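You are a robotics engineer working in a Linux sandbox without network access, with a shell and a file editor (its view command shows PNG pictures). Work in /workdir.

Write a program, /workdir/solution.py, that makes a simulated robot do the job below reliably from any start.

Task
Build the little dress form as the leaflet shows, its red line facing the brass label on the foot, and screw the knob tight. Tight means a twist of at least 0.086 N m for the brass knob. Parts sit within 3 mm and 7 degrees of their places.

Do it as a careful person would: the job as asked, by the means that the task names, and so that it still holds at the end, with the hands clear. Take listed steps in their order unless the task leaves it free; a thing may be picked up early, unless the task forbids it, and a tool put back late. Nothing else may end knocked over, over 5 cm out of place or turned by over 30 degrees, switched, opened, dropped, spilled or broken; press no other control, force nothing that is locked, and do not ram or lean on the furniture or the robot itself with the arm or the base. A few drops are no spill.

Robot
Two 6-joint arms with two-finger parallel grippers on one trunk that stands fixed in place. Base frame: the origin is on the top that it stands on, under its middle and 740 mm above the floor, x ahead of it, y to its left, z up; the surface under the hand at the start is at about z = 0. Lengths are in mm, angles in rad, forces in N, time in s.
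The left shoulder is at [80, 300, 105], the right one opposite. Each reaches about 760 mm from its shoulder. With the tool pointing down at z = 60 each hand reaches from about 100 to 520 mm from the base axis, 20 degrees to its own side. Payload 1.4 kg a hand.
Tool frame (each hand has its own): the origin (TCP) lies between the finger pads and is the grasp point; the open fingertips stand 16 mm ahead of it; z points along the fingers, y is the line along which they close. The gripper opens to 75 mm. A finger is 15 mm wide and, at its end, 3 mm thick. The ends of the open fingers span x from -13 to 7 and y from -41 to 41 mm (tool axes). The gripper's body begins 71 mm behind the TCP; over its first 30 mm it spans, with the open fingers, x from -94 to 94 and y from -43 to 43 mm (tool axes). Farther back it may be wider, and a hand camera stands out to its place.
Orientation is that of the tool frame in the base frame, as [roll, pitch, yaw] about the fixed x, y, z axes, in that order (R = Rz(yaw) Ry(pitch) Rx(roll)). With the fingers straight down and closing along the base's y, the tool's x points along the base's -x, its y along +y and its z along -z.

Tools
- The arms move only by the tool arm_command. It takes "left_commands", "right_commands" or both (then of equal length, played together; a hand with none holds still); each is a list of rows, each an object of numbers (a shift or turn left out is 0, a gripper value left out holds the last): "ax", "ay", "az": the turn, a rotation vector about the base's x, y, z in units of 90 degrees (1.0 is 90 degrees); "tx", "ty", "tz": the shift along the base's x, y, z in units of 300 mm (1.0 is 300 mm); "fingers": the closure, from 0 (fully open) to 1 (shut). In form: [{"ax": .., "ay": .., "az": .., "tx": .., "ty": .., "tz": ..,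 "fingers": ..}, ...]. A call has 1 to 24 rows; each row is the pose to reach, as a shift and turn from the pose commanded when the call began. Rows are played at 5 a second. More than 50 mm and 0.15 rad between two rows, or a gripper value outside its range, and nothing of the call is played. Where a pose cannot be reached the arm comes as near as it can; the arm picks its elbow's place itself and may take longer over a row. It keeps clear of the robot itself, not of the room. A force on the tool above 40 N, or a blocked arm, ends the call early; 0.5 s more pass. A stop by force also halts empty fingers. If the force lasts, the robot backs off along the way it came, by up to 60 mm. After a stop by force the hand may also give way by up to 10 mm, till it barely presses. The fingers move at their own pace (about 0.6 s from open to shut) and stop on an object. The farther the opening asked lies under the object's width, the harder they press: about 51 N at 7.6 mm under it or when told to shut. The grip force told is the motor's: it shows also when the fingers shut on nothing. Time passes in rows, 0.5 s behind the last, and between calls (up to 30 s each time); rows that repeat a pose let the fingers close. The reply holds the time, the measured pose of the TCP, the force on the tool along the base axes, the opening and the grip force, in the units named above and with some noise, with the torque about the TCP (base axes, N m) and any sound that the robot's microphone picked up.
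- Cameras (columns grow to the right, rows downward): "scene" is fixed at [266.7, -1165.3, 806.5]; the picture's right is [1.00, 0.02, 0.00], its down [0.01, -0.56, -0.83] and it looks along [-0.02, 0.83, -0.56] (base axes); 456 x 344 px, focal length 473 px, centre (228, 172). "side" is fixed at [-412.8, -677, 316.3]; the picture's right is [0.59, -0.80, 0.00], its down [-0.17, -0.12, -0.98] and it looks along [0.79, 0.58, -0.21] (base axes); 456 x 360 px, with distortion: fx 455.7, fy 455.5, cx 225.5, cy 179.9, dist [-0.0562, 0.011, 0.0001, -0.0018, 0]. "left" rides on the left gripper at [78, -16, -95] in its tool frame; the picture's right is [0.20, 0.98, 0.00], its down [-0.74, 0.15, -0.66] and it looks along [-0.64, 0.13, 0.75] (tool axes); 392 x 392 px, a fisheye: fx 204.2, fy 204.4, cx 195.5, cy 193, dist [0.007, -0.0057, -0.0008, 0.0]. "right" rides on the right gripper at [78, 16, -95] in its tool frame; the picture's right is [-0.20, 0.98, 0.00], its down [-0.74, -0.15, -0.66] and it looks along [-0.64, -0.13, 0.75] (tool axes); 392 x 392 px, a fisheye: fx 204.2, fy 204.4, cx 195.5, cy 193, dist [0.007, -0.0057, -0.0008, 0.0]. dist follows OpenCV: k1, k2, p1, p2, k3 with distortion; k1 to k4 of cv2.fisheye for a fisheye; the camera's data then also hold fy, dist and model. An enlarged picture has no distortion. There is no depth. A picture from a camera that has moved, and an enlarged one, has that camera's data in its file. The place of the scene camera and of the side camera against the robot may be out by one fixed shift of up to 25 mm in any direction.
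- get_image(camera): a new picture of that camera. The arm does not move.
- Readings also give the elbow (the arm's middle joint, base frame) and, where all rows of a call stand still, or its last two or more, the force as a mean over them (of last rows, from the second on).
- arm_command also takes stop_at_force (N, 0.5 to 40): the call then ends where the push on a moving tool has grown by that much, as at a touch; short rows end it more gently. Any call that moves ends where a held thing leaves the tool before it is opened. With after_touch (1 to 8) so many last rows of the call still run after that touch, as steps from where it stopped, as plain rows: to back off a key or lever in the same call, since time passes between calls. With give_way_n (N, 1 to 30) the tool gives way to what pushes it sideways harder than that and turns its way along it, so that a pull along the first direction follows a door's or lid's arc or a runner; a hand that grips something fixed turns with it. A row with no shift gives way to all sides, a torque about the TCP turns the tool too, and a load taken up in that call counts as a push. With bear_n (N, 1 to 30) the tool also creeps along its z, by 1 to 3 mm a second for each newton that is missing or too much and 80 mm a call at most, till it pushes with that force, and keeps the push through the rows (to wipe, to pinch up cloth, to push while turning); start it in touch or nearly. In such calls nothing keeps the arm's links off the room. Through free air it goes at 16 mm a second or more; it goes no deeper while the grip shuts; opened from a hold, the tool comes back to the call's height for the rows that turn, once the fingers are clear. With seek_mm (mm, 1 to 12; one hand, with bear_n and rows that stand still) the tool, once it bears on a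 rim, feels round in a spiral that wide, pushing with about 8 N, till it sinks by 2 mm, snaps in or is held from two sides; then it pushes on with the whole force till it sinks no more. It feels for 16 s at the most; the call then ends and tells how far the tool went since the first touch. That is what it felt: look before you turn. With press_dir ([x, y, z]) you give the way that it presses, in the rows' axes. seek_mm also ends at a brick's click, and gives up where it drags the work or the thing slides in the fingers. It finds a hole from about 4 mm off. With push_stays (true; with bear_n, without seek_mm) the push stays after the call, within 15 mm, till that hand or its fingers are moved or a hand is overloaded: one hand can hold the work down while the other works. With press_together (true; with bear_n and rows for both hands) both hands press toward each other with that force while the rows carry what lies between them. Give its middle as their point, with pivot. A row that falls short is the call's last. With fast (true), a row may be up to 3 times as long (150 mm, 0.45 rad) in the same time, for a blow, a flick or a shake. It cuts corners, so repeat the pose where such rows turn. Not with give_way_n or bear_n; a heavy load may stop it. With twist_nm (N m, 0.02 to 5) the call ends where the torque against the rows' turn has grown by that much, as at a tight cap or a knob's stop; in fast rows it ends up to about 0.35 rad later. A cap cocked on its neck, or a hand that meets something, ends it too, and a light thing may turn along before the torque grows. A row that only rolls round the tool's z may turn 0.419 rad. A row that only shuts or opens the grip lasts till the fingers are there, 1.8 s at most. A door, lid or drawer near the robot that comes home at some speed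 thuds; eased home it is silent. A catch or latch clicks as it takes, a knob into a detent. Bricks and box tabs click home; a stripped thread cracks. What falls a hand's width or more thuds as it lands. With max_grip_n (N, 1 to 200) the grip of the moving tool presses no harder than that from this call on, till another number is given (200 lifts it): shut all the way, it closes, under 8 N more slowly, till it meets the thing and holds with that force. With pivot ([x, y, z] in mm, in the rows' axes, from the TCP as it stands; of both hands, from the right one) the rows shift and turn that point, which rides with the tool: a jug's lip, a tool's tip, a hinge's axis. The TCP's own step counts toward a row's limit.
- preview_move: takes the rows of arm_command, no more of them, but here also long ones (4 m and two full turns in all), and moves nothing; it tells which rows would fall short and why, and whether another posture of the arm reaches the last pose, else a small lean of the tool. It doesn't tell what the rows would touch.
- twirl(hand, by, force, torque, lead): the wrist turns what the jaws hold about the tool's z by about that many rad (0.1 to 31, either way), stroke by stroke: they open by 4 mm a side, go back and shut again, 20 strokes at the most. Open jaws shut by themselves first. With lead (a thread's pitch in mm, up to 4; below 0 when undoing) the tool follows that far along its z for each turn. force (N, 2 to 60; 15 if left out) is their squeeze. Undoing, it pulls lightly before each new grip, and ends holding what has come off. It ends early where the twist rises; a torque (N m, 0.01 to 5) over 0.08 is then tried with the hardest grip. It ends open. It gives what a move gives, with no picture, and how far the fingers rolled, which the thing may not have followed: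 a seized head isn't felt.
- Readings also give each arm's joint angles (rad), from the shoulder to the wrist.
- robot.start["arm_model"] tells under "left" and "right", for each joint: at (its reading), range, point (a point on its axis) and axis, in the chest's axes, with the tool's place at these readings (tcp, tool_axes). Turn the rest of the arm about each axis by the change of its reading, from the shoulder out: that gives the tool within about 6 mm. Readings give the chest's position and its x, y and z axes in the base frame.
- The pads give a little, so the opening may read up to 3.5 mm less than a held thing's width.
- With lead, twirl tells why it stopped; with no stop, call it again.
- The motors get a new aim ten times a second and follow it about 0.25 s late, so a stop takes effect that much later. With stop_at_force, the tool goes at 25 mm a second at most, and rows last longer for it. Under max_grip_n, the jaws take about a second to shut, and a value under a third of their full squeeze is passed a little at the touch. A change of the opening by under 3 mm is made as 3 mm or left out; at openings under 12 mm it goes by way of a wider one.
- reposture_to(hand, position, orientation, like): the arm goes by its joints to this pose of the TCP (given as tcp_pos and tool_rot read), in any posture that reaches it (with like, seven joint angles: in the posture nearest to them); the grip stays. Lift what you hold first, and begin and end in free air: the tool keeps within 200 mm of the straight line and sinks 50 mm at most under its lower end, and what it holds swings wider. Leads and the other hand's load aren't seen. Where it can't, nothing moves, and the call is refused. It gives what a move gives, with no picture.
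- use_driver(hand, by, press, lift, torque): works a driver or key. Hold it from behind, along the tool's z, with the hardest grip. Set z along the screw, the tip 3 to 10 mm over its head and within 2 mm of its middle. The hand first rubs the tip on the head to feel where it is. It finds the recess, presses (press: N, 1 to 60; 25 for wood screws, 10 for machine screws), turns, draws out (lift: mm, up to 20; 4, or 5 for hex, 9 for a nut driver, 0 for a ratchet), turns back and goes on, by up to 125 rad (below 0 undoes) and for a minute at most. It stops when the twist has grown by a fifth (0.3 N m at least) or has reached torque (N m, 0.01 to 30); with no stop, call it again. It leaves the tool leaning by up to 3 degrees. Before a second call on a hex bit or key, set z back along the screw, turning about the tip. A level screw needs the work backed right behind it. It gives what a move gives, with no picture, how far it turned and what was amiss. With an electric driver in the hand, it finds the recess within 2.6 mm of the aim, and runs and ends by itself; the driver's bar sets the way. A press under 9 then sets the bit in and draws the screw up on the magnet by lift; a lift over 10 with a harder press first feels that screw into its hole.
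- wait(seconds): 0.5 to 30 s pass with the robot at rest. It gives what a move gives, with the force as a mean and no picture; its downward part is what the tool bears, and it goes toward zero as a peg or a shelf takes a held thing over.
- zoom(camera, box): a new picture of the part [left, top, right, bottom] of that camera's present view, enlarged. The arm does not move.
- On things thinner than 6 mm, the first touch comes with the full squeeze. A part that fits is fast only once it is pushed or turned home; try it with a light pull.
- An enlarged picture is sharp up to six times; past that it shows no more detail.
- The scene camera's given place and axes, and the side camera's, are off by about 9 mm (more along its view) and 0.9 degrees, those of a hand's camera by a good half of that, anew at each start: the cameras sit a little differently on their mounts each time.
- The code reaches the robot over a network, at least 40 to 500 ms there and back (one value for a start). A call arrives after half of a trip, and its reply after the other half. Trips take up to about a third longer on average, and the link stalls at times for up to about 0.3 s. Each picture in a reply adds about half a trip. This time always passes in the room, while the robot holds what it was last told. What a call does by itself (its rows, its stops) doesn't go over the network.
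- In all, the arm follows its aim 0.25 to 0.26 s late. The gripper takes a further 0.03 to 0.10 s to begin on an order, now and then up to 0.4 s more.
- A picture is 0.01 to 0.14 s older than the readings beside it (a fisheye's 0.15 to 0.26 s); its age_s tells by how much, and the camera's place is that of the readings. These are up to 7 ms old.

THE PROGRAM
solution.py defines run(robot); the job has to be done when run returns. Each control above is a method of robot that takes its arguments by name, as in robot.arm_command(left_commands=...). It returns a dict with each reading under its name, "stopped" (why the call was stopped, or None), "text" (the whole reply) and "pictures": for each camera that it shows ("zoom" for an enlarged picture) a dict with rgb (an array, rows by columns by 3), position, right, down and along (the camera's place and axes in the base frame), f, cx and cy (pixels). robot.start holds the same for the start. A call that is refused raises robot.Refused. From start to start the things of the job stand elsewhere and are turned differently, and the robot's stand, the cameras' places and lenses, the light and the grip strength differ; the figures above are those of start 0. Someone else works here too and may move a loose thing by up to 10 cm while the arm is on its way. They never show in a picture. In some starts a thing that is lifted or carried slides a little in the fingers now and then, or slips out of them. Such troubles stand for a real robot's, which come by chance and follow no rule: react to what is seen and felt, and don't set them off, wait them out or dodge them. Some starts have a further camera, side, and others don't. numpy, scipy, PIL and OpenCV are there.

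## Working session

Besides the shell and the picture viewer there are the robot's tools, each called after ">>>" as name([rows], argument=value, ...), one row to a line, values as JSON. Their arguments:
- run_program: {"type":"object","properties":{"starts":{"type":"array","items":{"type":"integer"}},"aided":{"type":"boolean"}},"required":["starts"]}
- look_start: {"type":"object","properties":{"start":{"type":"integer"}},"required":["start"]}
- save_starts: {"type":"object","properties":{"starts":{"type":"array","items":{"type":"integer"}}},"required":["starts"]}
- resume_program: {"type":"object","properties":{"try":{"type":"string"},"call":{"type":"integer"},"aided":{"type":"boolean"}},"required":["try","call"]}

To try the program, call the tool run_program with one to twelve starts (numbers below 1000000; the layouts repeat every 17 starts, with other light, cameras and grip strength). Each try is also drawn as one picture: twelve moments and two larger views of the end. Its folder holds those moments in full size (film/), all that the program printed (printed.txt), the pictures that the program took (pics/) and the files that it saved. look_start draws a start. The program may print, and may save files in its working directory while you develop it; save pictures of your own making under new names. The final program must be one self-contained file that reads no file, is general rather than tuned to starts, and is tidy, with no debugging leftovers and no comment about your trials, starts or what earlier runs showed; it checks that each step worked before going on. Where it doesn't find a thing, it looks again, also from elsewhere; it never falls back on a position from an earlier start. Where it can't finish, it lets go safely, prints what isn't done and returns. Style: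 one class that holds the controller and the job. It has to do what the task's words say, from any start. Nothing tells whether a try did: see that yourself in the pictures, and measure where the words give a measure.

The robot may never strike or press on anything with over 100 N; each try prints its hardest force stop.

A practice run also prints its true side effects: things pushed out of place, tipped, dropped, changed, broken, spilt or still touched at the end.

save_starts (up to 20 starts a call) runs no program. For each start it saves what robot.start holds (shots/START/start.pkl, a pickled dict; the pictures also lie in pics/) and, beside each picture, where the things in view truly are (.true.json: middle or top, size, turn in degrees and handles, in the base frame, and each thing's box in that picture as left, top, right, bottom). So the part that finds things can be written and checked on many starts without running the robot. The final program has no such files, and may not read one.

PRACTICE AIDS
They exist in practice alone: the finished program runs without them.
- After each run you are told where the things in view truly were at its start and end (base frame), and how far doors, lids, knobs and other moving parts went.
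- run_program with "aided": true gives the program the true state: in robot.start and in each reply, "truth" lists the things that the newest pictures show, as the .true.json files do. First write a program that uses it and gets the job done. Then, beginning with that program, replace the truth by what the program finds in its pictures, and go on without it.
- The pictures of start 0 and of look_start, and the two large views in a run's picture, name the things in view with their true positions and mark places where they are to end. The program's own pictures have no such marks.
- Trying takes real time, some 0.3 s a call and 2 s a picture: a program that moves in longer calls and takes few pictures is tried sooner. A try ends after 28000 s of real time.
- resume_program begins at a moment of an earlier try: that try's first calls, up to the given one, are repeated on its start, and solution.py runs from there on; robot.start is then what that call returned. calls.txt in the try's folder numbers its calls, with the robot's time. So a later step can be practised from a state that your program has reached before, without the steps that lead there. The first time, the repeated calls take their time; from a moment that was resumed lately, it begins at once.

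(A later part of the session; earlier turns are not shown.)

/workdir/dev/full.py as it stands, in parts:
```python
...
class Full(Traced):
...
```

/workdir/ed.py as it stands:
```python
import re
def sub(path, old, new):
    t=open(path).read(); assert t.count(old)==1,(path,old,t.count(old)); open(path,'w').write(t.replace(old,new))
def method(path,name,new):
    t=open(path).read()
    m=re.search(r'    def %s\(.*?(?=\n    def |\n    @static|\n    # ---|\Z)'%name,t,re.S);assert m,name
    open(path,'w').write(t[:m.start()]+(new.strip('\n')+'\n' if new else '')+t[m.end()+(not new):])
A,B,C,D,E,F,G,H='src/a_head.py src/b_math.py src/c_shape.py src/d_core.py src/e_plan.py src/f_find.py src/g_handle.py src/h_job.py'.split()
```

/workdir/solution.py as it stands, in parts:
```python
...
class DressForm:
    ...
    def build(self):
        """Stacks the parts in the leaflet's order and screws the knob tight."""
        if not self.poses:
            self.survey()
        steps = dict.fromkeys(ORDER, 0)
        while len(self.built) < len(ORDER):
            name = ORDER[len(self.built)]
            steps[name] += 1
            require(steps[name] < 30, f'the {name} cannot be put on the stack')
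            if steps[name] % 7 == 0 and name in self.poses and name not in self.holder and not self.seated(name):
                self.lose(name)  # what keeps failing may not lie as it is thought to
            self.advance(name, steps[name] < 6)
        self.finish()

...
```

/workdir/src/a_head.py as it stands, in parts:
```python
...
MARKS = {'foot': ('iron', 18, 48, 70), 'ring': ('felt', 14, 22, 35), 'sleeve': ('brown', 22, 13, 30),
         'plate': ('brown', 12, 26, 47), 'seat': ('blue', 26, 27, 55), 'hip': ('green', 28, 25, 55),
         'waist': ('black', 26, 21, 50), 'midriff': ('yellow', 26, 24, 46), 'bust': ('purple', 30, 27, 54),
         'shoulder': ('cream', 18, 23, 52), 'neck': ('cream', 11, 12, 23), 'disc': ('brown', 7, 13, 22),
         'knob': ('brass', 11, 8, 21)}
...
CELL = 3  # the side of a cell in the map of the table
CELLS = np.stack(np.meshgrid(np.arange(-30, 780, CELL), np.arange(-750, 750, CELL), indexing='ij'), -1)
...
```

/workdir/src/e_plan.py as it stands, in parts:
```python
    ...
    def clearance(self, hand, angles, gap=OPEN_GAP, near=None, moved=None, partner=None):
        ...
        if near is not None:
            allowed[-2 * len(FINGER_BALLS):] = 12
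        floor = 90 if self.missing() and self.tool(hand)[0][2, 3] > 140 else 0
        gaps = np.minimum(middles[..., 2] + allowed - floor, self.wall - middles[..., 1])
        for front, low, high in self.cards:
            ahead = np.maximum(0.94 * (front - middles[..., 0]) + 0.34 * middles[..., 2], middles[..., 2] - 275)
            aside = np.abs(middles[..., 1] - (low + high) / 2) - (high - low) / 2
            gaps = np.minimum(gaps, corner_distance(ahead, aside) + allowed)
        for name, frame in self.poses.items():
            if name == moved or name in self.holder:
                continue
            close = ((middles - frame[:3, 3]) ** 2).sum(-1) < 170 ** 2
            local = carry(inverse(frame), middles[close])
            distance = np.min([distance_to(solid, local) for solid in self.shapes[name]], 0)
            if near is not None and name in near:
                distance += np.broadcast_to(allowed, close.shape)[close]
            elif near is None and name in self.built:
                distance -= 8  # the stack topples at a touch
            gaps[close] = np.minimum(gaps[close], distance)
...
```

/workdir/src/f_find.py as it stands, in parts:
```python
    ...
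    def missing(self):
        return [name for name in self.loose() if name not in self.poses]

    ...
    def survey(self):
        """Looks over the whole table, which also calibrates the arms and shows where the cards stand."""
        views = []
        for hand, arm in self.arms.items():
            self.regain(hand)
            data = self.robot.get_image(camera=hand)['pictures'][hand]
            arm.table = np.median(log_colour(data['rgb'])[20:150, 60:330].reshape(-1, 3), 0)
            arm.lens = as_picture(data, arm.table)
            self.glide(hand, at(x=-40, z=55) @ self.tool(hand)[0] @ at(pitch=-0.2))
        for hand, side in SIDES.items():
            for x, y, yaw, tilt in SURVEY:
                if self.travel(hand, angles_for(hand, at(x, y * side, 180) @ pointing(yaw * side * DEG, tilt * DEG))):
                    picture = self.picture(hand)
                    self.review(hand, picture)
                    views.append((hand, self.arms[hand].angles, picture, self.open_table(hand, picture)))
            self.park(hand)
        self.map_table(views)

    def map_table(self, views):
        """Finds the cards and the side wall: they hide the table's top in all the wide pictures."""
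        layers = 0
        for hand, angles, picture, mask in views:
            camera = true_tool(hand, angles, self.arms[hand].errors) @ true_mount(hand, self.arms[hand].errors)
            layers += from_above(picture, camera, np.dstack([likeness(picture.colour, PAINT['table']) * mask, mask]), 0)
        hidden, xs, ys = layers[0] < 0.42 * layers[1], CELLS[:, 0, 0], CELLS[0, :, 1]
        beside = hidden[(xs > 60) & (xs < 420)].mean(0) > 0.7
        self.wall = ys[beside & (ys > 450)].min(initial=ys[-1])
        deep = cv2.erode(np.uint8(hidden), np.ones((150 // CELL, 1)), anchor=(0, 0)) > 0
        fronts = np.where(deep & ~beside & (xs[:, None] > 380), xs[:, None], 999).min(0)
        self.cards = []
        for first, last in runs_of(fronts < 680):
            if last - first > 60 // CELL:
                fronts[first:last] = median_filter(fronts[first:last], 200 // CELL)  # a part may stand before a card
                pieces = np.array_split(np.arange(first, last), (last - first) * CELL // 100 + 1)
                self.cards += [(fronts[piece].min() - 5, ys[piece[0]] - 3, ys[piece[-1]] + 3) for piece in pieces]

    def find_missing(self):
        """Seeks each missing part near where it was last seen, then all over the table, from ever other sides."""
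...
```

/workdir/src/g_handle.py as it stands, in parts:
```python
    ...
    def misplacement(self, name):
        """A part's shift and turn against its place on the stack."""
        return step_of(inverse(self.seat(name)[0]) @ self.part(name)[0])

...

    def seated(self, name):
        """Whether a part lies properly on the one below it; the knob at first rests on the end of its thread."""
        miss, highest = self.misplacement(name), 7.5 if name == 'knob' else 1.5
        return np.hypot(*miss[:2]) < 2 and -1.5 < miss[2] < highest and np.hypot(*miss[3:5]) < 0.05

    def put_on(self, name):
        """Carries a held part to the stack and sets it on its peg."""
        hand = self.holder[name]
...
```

```bash
cd /workdir && for r in 066 067 068 069 070 073; do for d in runs/${r}_start*; do grep -H -B0 "seated False" $d/log.txt | cut -c1-150; done; done; echo; for r in 066 067 068 069 070 073; do for d in runs/${r}_start*; do grep -h "seated True" $d/log.txt | tail -1; done; done | awk '{$1="";$2="";$3="";print}' | tr -d '[]' | awk '{printf "%.1f/%.1f/%.1f  ", sqrt($1*$1+$2*$2),$3,sqrt($4*$4+$5*$5)}'
```

```text
runs/066_start100/log.txt:  1025 seated False False
runs/066_start91/log.txt:  1442 seated False False
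--
runs/066_start91/log.txt:  1490 seated False False
--
runs/066_start91/log.txt:  1557 seated False False
--
runs/066_start91/log.txt:  1630 seated False False
--
runs/066_start91/log.txt:  1678 seated False False
--
runs/066_start91/log.txt:  1907 seated False False
--
runs/066_start91/log.txt:  2013 seated False [ 0.09  1.41 67.31  0.93 14.22  0.3 ]
--
runs/066_start91/log.txt:  2051 seated False False
--
runs/066_start91/log.txt:  2213 seated False False
--
runs/066_start91/log.txt:  2260 seated False False
--
runs/066_start91/log.txt:  2385 seated False False
--
runs/066_start91/log.txt:  2506 seated False False
--
runs/066_start91/log.txt:  2578 seated False False
--
runs/066_start91/log.txt:  2633 seated False False
runs/066_start93/log.txt:  1039 seated False False
runs/069_start103/log.txt:   476 seated False False
runs/070_start111/log.txt:   990 seated False False
runs/070_start116/log.txt:   729 seated False False
--
runs/070_start116/log.txt:   791 seated False False
--
runs/070_start116/log.txt:   860 seated False False
--
runs/070_start116/log.txt:   927 seated False False
--
runs/070_start116/log.txt:   998 seated False False
--
runs/070_start116/log.txt:  1043 seated False False
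--
runs/070_start116/log.txt:  1108 seated False False
--
runs/070_start116/log.txt:  1148 seated False False
--
runs/070_start116/log.txt:  1206 seated False False
--
runs/070_start116/log.txt:  1266 seated False False
--
runs/070_start116/log.txt:  1331 seated False False
--
runs/070_start116/log.txt:  1399 seated False False
--
runs/070_start116/log.txt:  1459 seated False False
--
runs/070_start116/log.txt:  1539 seated False False
--
runs/070_start116/log.txt:  1596 seated False False
--
runs/070_start116/log.txt:  1667 seated False False
--
runs/070_start116/log.txt:  1725 seated False False
--
runs/070_start116/log.txt:  1791 seated False False
--
runs/070_start116/log.txt:  1830 seated False False
--
runs/070_start116/log.txt:  1880 seated False False
--
runs/070_start116/log.txt:  1912 seated False False
--
runs/070_start116/log.txt:  1942 seated False False
--
runs/070_start116/log.txt:  1995 seated False False
--
runs/070_start116/log.txt:  2039 seated False False
--
runs/070_start116/log.txt:  2108 seated False False
--
runs/070_start116/log.txt:  2179 seated False False
--
runs/070_start116/log.txt:  2214 seated False False
--
runs/070_start116/log.txt:  2290 seated False False
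--
runs/070_start116/log.txt:  2358 seated False False
--
runs/070_start116/log.txt:  2408 seated False False
--
runs/070_start116/log.txt:  2479 seated False False
--
runs/070_start116/log.txt:  2536 seated False False
--
runs/070_start116/log.txt:  2610 seated False False
runs/070_start122/log.txt:   261  seated False [ 0.09  0.16 57.05 12.58 -4.52  3.8 ]
runs/073_start123/log.txt:   466 seated False False
--
runs/073_start123/log.txt:   495 seated False False
--
runs/073_start123/log.txt:  1338 seated False False
runs/073_start124/log.txt:  1095  seated False [-0.31 -0.15  5.92  0.57  3.19  0.44]
--
runs/073_start124/log.txt:  1202 seated False False
--
runs/073_start124/log.txt:  1282 seated False False
--
runs/073_start124/log.txt:  1343 seated False False
--
runs/073_start124/log.txt:  1430 seated False False
--
runs/073_start124/log.txt:  1478 seated False False
--
runs/073_start124/log.txt:  1556 seated False False
--
runs/073_start124/log.txt:  1619 seated False False
--
runs/073_start124/log.txt:  1685 seated False False
--
runs/073_start124/log.txt:  1779 seated False False
--
runs/073_start124/log.txt:  1851 seated False False
--
runs/073_start124/log.txt:  1886 seated False False
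--
runs/073_start124/log.txt:  1937 seated False False
--
runs/073_start124/log.txt:  1979 seated False False
--
runs/073_start124/log.txt:  2055 seated False False
--
runs/073_start124/log.txt:  2106 seated False False
runs/073_start125/log.txt:   476 seated False False
runs/073_start126/log.txt:   394 seated False False
runs/073_start128/log.txt:   167  seated False [ 0.28 -1.02 59.73 21.47  8.55  0.65]
runs/073_start130/log.txt:   399 seated False False
--
runs/073_start130/log.txt:   450 seated False False
runs/073_start133/log.txt:  1154 seated False False
--
runs/073_start133/log.txt:  1194 seated False False
runs/073_start134/log.txt:  1046 seated False False

0.5/6.1/0.1  0.4/6.4/0.6  0.3/6.5/0.6  0.3/6.0/1.0  0.4/6.2/1.7  0.2/0.3/0.7  0.4/5.9/0.1  0.9/6.4/0.8  0.3/6.3/0.7  0.6/6.0/0.6  0.4/6.3/0.2  0.4/6.2/0.7  0.6/6.2/0.3  0.7/6.1/0.6  0.3/5.2/1.6  0.4/6.1/0.3  2.0/6.1/0.5  0.7/6.1/0.9  0.3/6.3/0.4  0.9/6.3/0.5  0.2/5.8/0.4  0.2/6.3/0.6  0.3/6.6/1.2  0.3/5.9/0.5  0.8/6.3/0.1  0.1/6.1/0.4  0.3/6.2/0.7  0.7/6.2/0.3  0.5/5.0/0.3  0.3/-0.0/0.1  0.6/6.1/0.4  0.5/6.0/0.2  0.1/6.4/0.3  0.6/6.3/0.5  0.5/6.1/0.2  0.2/-0.1/0.2  0.4/6.2/0.5  0.4/0.3/0.5  0.2/6.4/0.1  0.2/-0.2/0.1  0.6/6.1/0.2  0.4/6.3/0.3  0.2/6.4/0.6  0.4/6.1/0.3  0.6/6.1/0.9  0.1/5.3/0.8  0.5/5.8/0.1  0.7/6.0/0.3  grep: runs/068_start0/log.txt: No such file or directory
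grep: runs/068_start0/log.txt: No such file or directory
```

```bash
cd /workdir && W=150 ./lg 73 126 | head -30; ls runs/073_start126 | grep -v '^p[0-9]' | head -30; grep -l map_table *.py dev/*.py; cat t51.py | head -40; cat dev/full.py | head -40
```

```text
     0 survey #0
    71  map_table 726 [[376, -753, -696], [376, -699, -645], [559, -300, -204], [556, -207, -114], [553, -117, -24], [481, 135, 234], [553, 231, 330],
    71 plan ring #68 [521.05  48.22   0.  ] left tilt 33 w 54 score 0.99 stack False
    71 pick ring #68
    74  arrive right [ 3.2  -5.07 -6.55]
    82  arrive left [ -1.27  -0.63 -10.16]
    90  gap 48.8 2.9
    93  gap 49.1 1.8
    95 put_on ring #83
   105  watch True [ 0.1   1.08 85.88  0.67 -0.19 -1.04] F [-1.2, 0.1, 0.5] 
   109  press (2, 2)  5.3 [ 0.76  0.26 65.71  0.25 -0.1   0.25] F [0.6, 0.0, 1.1]
   117  press (2, 2)  4.4 [-0.11  0.25 65.43 -0.12  0.15 -0.11] F [0.0, 0.4, 0.9]
   117  watch True [-0.09  0.53 65.58  0.02 -0.16  0.89] F [0.0, 0.4, 0.9] 
   119  press (3, 2)  7.6 [-0.41  0.5  58.01 -0.02 -0.18  0.85] F [0.1, -0.9, 1.6]
   120  press (6, 3)  16.7 [-0.91 -0.66 41.33 -0.14 -0.11  0.98] F [-1.3, 0.1, 0.6]
   122  press (6, 3)  17.6 [-0.    0.02 23.67  0.11 -0.43  1.  ] F [0.6, 0.5, 0.5]
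   124  press (6, 3)  18.4 [-0.87 -0.27  5.22  0.17 -0.44  1.05] F [0.0, -0.8, 1.6]
   125  press (2, 3)  4.7 [-0.4  -0.05  0.59  0.05 -0.44  1.09] F [0.5, 0.1, 0.3]
   129  seated True [-0.08 -0.07 -0.52  0.04  0.06 -0.59]
   129 plan sleeve #111 [194.91 267.85  -0.  ] right tilt 39 w 32 score 0.98 stack False
   129 pick sleeve #111
   137  arrive left [-3.36 -2.37  6.29]
   143  arrive right [-5.02  0.74  5.23]
   145  arrive right [  0.28  -1.15 -13.93]
   153  gap 31.2 26.2
   154 put_on sleeve #126
   165  watch True [-0.56 -2.58 67.36  0.42  0.29 -0.77] F [-0.5, -0.1, 0.8] 
   172  press (2, 2)  3.8 [ 0.15  0.1  49.01 -0.12 -0.14 -0.24] F [-0.2, 0.2, 0.7]
   172  watch True [ 0.12 -0.51 49.46 -0.12 -0.21 -0.17] F [-0.2, 0.2, 0.7] 
   174  press (3, 2)  8.1 [ 0.21  0.1  41.32 -0.1  -0.22 -0.09] F [0.9, -0.7, 1.1]
calls.txt
film
film.png
log.txt
pics
printed.txt
solution.py
state0.pkl
state111.pkl
state126.pkl
state150.pkl
state165.pkl
state198.pkl
state203.pkl
state204.pkl
state209.pkl
state212.pkl
state213.pkl
state218.pkl
state220.pkl
state221.pkl
state224.pkl
state226.pkl
state227.pkl
state231.pkl
state233.pkl
state234.pkl
state238.pkl
state240.pkl
state241.pkl
solution.py
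dev/trace.py
import re,zlib,pickle,sys
exec(open('solution.py').read())
def load(run,start,call):
    s=DressForm.__new__(DressForm);s.shapes=part_shapes();s.finger,s.palm=hand_shapes()
    s.__dict__.update(pickle.loads(zlib.decompress(open('runs/%03d_start%d/state%d.pkl'%(run,start,call),'rb').read()))[1])
    s.reading={'left_finger_gap':75,'right_finger_gap':75};return s
if __name__=='__main__':
    np.set_printoptions(precision=2,suppress=True,linewidth=170)
    s=load(70,122,911);print(s.cards);print({h:a.errors[STAND] for h,a in s.arms.items()})
    g=s.grasps('neck');f=s.poses['neck']
    def best():
        o=[]
        for h in SIDES:
            sc,sp=s.rate_grasps(h,'neck',f[None],g.tools,g.widths);k=sc[0].argmax();o.append((h,round(sc[0,k],2),round(180-tilt_of(g.tools[k])/DEG),round(sp[0,k]/DEG)))
        return o
    print(best());c=s.cards;s.cards=[];print('nocards',best());s.cards=c
    LINK_BALLS[4][1]=(325,300,345,36);print('noball',best())

def truths(s):
    return {short(t['name']):t for cam in ('scene',) for t in s.robot.get_image(camera=cam).get('truth',[])}
class Full(Traced):
    def lose(s,name):
        t=truths(s).get(name);s.say('TRUE',name,'held' if name in s.holder else '',s.part(name)[0][:3,3],t and (t['centre'],t['yaw'],'tilt',t['tilt']));super().lose(name)
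def run(robot):
    s=Full(robot);t=time.process_time()
    for step in (s.build,s.withdraw):
        try: step()
        except (Unfinished,robot.Refused) as e: print('NOT DONE',e);s.say('NOT DONE',e)
    s.say('end',s.mark(),'cpu %d'%(time.process_time()-t))
```

```bash
cd /workdir && head -60 runs/073_start126/log.txt | cut -c1-200; ls runs/073_start126/pics | head -50; sed -n 120,170p dev/trace.py
```

```text
     0 survey #0
        p001 l
        p002 l <neck 420,237 q0.99 t0> <knob 414,240 q0.60 t89> <shou 423,237 q0.24 t0>
        p003 l <bust 324,465 q0.91 t0>
        p004 l bust 0.87 neck 0.99
        p005 l <slee 348,204 q0.42 t0> <disc 357,204 q1.00 t0>
        p006 l <slee 192,279 q1.00 t0>
        p007 l bust 0.85
        p008 l bust 0.91
        p009 l bust 0.82 slee 0.93 disc 1.00 neck 0.97
        p010 l <foot 369,27 q0.73 t0>
        p011 l <wais 252,114 q0.69 t0>
        p012 l <knob 459,3 q0.46 t0>
        p013 l disc 1.00 neck 0.98
        p014 l <shou 360,-198 q1.00 t0> <midr 345,-189 q0.42 t0>
        p015 l <foot 366,27 q0.62 t0>
        p016 l <knob 459,-105 q0.96 t89>
        p017 l <plat 231,-21 q1.00 t0>
        p018 l <midr 99,-141 q0.92 t0>
        p019 l <wais 222,96 q0.98 t0>
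        p020 l plat 0.99 shou 0.82 knob 0.98
        p021 l <foot 378,30 q0.92 t0>
        p022 l <hip 444,-291 q0.83 t0>
        p023 l foot 0.84 wais 0.90 slee 0.91 plat 0.91 disc 1.00 neck 0.98
        p024 r shou 1.00 hip 0.84 knob 0.95
        p025 r <ring 570,-258 q0.19 t0>
        p026 r <ring 309,-582 q0.27 t0>
        p027 r <ring 552,-69 q0.30 t0>
        p028 r shou 0.98 hip 0.77 knob 1.00
        p029 r <ring 561,-255 q0.22 t0>
        p030 r <ring 78,-582 q0.18 t0>
        p031 r hip 0.90
        p032 r <ring 438,-582 q0.17 t0>
        p033 r <ring 27,-585 q0.17 t0>
        p034 r <ring -30,-585 q0.33 t0>
        p035 r hip 0.84
        p036 r <ring 30,-576 q0.18 t0>
        p037 r <ring 138,-576 q0.15 t0>
        p038 r <ring 75,-576 q0.15 t0>
        p039 r foot 0.87 shou 0.99 hip 0.76 knob 1.00
        p040 r <ring 522,45 q0.99 t0>
        p041 r foot 0.88 plat 0.93 wais 0.93 shou 1.00 slee 0.93 knob 1.00
        p042 r foot 0.94 plat 0.97 wais 0.98 ring 0.97 knob 0.95 disc 0.91 neck 0.85
        p043 r <seat 492,138 q0.94 t0>
        p044 r shou 0.98 hip 0.87 plat 0.88 knob 0.91
    71  map_table 726 [[376, -753, -696], [376, -699, -645], [559, -300, -204], [556, -207, -114], [553, -117, -24], [481, 135, 234], [553, 231, 330], [550, 327, 426], [550, 423, 519], [550, 516, 612]
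    71 plan ring #68 [521.05  48.22   0.  ] left tilt 33 w 54 score 0.99 stack False
    71 pick ring #68
    74  arrive right [ 3.2  -5.07 -6.55]
        p045 l seat 0.92 ring 0.91 hip 0.93 knob 0.96
    82  arrive left [ -1.27  -0.63 -10.16]
        p046 l ring 1.00
        p047 l ring 0.99
    90  gap 48.8 2.9
    93  gap 49.1 1.8
       p048 l ring 0.95
    95 put_on ring #83
        p049 l foot 0.96 seat 0.92 shou 0.88 hip 0.78 knob 0.94
        p050 l ring 0.93
        p051 l ring 0.90 foot 1.00 ring 0.90 foot 0.99
000_left.json
000_left.png
000_right.json
000_right.png
000_scene.json
000_scene.png
000_side.json
000_side.png
002_left.json
002_left.png
005_right.json
005_right.png
009_left.json
009_left.png
010_zoom.json
010_zoom.png
011_zoom.json
011_zoom.png
014_left.json
014_left.png
015_zoom.json
015_zoom.png
016_zoom.json
016_zoom.png
018_left.json
018_left.png
021_left.json
021_left.png
023_left.json
023_left.png
024_zoom.json
024_zoom.png
025_zoom.json
025_zoom.png
026_zoom.json
026_zoom.png
029_left.json
029_left.png
030_zoom.json
030_zoom.png
031_zoom.json
031_zoom.png
032_zoom.json
032_zoom.png
034_zoom.json
034_zoom.png
035_zoom.json
035_zoom.png
036_zoom.json
036_zoom.png
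Traced.swing=_swing;Traced.tq=[]
traced('rock',True);traced('finish',True);traced('grip_knob',False);traced('go_to_knob',False)
def _fit_anew(s,name,spot,hand,picture):
    s.tried=[];t=DressForm.fit_anew(s,name,spot,hand,picture)
    if t.quality>.5: s.fits.append(t.fit)
    s.line.append('<%s %d,%d q%.2f t%d%s>'%(name[:4],*spot,t.quality,tilt_of(t.seed)/DEG,'L'*int(t.slack.any())));return t
Traced.fit_anew=_fit_anew
logged('map_table',lambda s,r,a,k:[s.wall,np.array(s.cards).tolist()])
_move=Traced.move
def _move2(s,hand,goal,pace=40.):
    r=_move(s,hand,goal,pace)
    if r:
        e=s.arms[hand].errors;d=(true_tool(hand,s.arms[hand].angles,e)-true_tool(hand,goal,e))[:3,3]
        if np.linalg.norm(d)>7: s.say('arrive',hand,d)
    return r
Traced.move=_move2

def _front(s,name,hand,picture):
    r=DressForm.front_shown(s,name,hand,picture)
    solid,frame,bl=s.shapes[name][0],s.in_view(name,hand)[0],s.blockers(hand,name)
    line=np.flatnonzero((solid.paints==PAINT['red'])&(np.roll(solid.paints,1)==PAINT['cream']));o=[]
    for faces in(line,line-20):
        st=s.colours_on(solid,faces,np.arange(-7,8),frame,picture,bl,.55);o+=[np.sort(st[...,2])[:,10]-st[:,3:12,2].min(1),(likeness(st,PAINT['cream'],16)>.5).sum(1)]
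    e=inverse(frame)[:3,3];s.say('front',name,r,'sq %.2f d %d'%(unit(e)[1],np.linalg.norm(e)),*o);return r
Traced.front_shown=_front
logged('meeting',lambda s,r,a,k:[r and 'onward %d w %.0f tilt %d at %s'%(r.onward,r.width,180-tilt_of(r.grip)/DEG,tool_at(s.holder[a[0]],r.offer)[:3,3])])
```

```bash
cd /workdir && cp -r src src_ctx15a && cat > p150.py <<'E'
from ed import *
method(G,'seated','''
    def seated(self, name):
        """Whether a part lies properly on the one below it; the knob at first rests loosely on its thread's end."""
        miss = self.misplacement(name)
        aside, highest, tilt = (4, 10, 0.25) if name == 'knob' else (2, 1.5, 0.05)
        return np.hypot(*miss[:2]) < aside and -1.5 < miss[2] < highest and np.hypot(*miss[3:5]) < tilt
''')
sub(F,'''        deep = cv2.erode(''','''        for name, frame in self.poses.items():
            hidden &= np.linalg.norm(CELLS - frame[:2, 3], axis=-1) > MARKS[name][3]
        deep = cv2.erode(''')
sub(F,'''        self.map_table(views)
''','''        self.map_table(views)
        if self.missing():
            self.find_missing()
            self.map_table(views)
''')
sub(F,'''                fronts[first:last] = median_filter(fronts[first:last], 200 // CELL)  # a part may stand before a card
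''','''                fronts[first:last] = median_filter(fronts[first:last], 200 // CELL)  # evens out the parts' shadows
''')
E
PYTHONPATH=. python p150.py && sed -n '/def survey/,/def find_missing/p' src/f_find.py; grep -h map_table runs/07[03]_start*/log.txt | cut -c18-330
```

```text
    def survey(self):
        """Looks over the whole table, which also calibrates the arms and shows where the cards stand."""
        views = []
        for hand, arm in self.arms.items():
            self.regain(hand)
            data = self.robot.get_image(camera=hand)['pictures'][hand]
            arm.table = np.median(log_colour(data['rgb'])[20:150, 60:330].reshape(-1, 3), 0)
            arm.lens = as_picture(data, arm.table)
            self.glide(hand, at(x=-40, z=55) @ self.tool(hand)[0] @ at(pitch=-0.2))
        for hand, side in SIDES.items():
            for x, y, yaw, tilt in SURVEY:
                if self.travel(hand, angles_for(hand, at(x, y * side, 180) @ pointing(yaw * side * DEG, tilt * DEG))):
                    picture = self.picture(hand)
                    self.review(hand, picture)
                    views.append((hand, self.arms[hand].angles, picture, self.open_table(hand, picture)))
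            self.park(hand)
        self.map_table(views)
        if self.missing():
            self.find_missing()
            self.map_table(views)

    def map_table(self, views):
        """Finds the cards and the side wall: they hide the table's top in all the wide pictures."""
        layers = 0
        for hand, angles, picture, mask in views:
            camera = true_tool(hand, angles, self.arms[hand].errors) @ true_mount(hand, self.arms[hand].errors)
            layers += from_above(picture, camera, np.dstack([likeness(picture.colour, PAINT['table']) * mask, mask]), 0)
        hidden, xs, ys = layers[0] < 0.42 * layers[1], CELLS[:, 0, 0], CELLS[0, :, 1]
        beside = hidden[(xs > 60) & (xs < 420)].mean(0) > 0.7
        self.wall = ys[beside & (ys > 450)].min(initial=ys[-1])
        for name, frame in self.poses.items():
            hidden &= np.linalg.norm(CELLS - frame[:2, 3], axis=-1) > MARKS[name][3]
        deep = cv2.erode(np.uint8(hidden), np.ones((150 // CELL, 1)), anchor=(0, 0)) > 0
        fronts = np.where(deep & ~beside & (xs[:, None] > 380), xs[:, None], 999).min(0)
        self.cards = []
        for first, last in runs_of(fronts < 680):
            if last - first > 60 // CELL:
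                fronts[first:last] = median_filter(fronts[first:last], 200 // CELL)  # evens out the parts' shadows
                pieces = np.array_split(np.arange(first, last), (last - first) * CELL // 100 + 1)
                self.cards += [(fronts[piece].min() - 5, ys[piece[0]] - 3, ys[piece[-1]] + 3) for piece in pieces]

    def find_missing(self):
 579 [[580, -306, -216], [574, -219, -129], [571, -132, -42], [559, 6, 96], [559, 93, 183], [559, 180, 270], [556, 267, 354], [556, 351, 438], [556, 435, 522]]
 747 [[532, -177, -84], [532, -87, 6], [532, 3, 96], [508, 261, 363], [502, 360, 462], [502, 459, 558], [502, 555, 654], [502, 651, 750]]
 675 [[466, -381, -291], [466, -294, -204], [466, -207, -117], [487, 84, 183], [478, 180, 279], [472, 276, 375], [469, 372, 471], [472, 468, 567], [556, 564, 660]]
 681 [[478, -363, -282], [478, -285, -204], [478, -207, -129], [481, -132, -54], [463, 108, 207], [463, 204, 303], [460, 300, 399], [460, 396, 495], [463, 492, 588], [526, 585, 681]]
 747 [[592, -264, -177], [592, -180, -93], [595, -96, -12], [568, 213, 300], [562, 297, 384], [559, 381, 468], [556, 465, 552], [556, 549, 636], [562, 633, 717]]
 747 [[541, -219, -132], [541, -135, -48], [544, -51, 33], [481, 315, 405], [481, 402, 492], [481, 489, 579], [481, 576, 666], [484, 663, 750]]
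 726 [[526, -183, -87], [520, -90, 3], [517, 0, 93], [511, 135, 234], [511, 231, 330], [508, 327, 426], [508, 423, 522], [508, 519, 618], [559, 615, 711]]
 747 [[376, -753, -651], [547, -225, -132], [553, -135, -42], [565, -45, 45], [571, 177, 270], [574, 267, 360], [577, 357, 450], [577, 447, 537], [580, 534, 624], [592, 621, 711]]
 627 [[577, -429, -333], [580, -336, -243], [583, -246, -153], [559, 48, 135], [559, 132, 219], [559, 216, 303], [562, 300, 387], [562, 384, 471], [568, 468, 552]]
 681 [[553, -255, -168], [556, -171, -87], [568, -90, -6], [547, 168, 258], [541, 255, 345], [532, 342, 429], [523, 426, 513], [523, 510, 597], [529, 594, 681]]
 747 [[499, -336, -243], [502, -246, -156], [502, -159, -69], [538, 240, 330], [538, 327, 414], [541, 411, 498], [544, 495, 582], [547, 579, 666], [553, 663, 750]]
 747 [[559, -195, -105], [562, -108, -21], [568, -24, 63], [562, 219, 312], [562, 309, 402], [559, 399, 489], [559, 486, 576], [559, 573, 663], [574, 660, 750]]
 729 [[541, -279, -183], [538, -186, -90], [538, -93, 3], [517, 180, 276], [511, 273, 369], [508, 366, 459], [505, 456, 549], [505, 546, 639], [532, 636, 729]]
 684 [[562, -354, -261], [565, -264, -171], [565, -174, -81], [550, 99, 189], [553, 186, 276], [556, 273, 363], [556, 360, 450], [556, 447, 534], [568, 531, 618]]
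 747 [[583, -258, -171], [583, -174, -87], [586, -90, -3], [562, 237, 324], [559, 321, 408], [556, 405, 492], [556, 489, 576], [556, 573, 660], [562, 657, 744]]
 726 [[376, -753, -696], [376, -699, -645], [559, -300, -204], [556, -207, -114], [553, -117, -24], [481, 135, 234], [553, 231, 330], [550, 327, 426], [550, 423, 519], [550, 516, 612], [610, 609, 705]]
 747 [[574, -264, -177], [577, -180, -93], [580, -96, -9], [544, 243, 330], [544, 327, 414], [547, 411, 498], [550, 495, 582], [553, 579, 666], [556, 663, 750]]
 573 [[574, -321, -231], [571, -234, -144], [565, -147, -60], [559, -6, 96], [559, 93, 195], [559, 192, 294], [559, 291, 390], [559, 387, 486]]
 747 [[532, -180, -87], [532, -90, 3], [532, 0, 90], [511, 261, 363], [508, 360, 462], [508, 459, 558], [508, 555, 654], [511, 651, 750]]
 681 [[460, -417, -315], [460, -318, -216], [460, -219, -120], [487, 84, 183], [481, 180, 279], [478, 276, 375], [478, 372, 471], [478, 468, 567], [559, 564, 660]]
 684 [[472, -390, -297], [472, -300, -207], [475, -210, -117], [478, -120, -30], [463, 84, 189], [463, 186, 288], [463, 285, 387], [466, 384, 486], [466, 483, 585], [529, 582, 684]]
 747 [[583, -267, -180], [586, -183, -96], [586, -99, -12], [562, 213, 312], [559, 309, 408], [556, 405, 504], [556, 501, 600], [556, 597, 693]]
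 747 [[544, -219, -132], [544, -135, -48], [547, -51, 33], [478, 312, 402], [478, 399, 489], [478, 486, 576], [478, 573, 663], [478, 660, 750]]
 723 [[520, -186, -105], [517, -108, -27], [517, -30, 48], [517, 45, 123], [505, 132, 234], [505, 231, 333], [502, 330, 432], [502, 429, 531], [502, 528, 627], [562, 624, 723]]
```

```bash
cd /workdir && cat > p151.py <<'E'
from ed import *
sub(H,'''        if not self.poses:
            self.survey()
''','''        self.survey()
''')
sub('dev/full.py','''class Full(Traced):
''','''class Full(Traced):
    def survey(s):
        if not s.poses: super().survey()
''')
E
PYTHONPATH=. python p151.py && ./mk dev/tools.py dev/trace.py dev/full.py && python -c "import ast;ast.parse(open('solution.py').read())"
```

```text
(no output)
```

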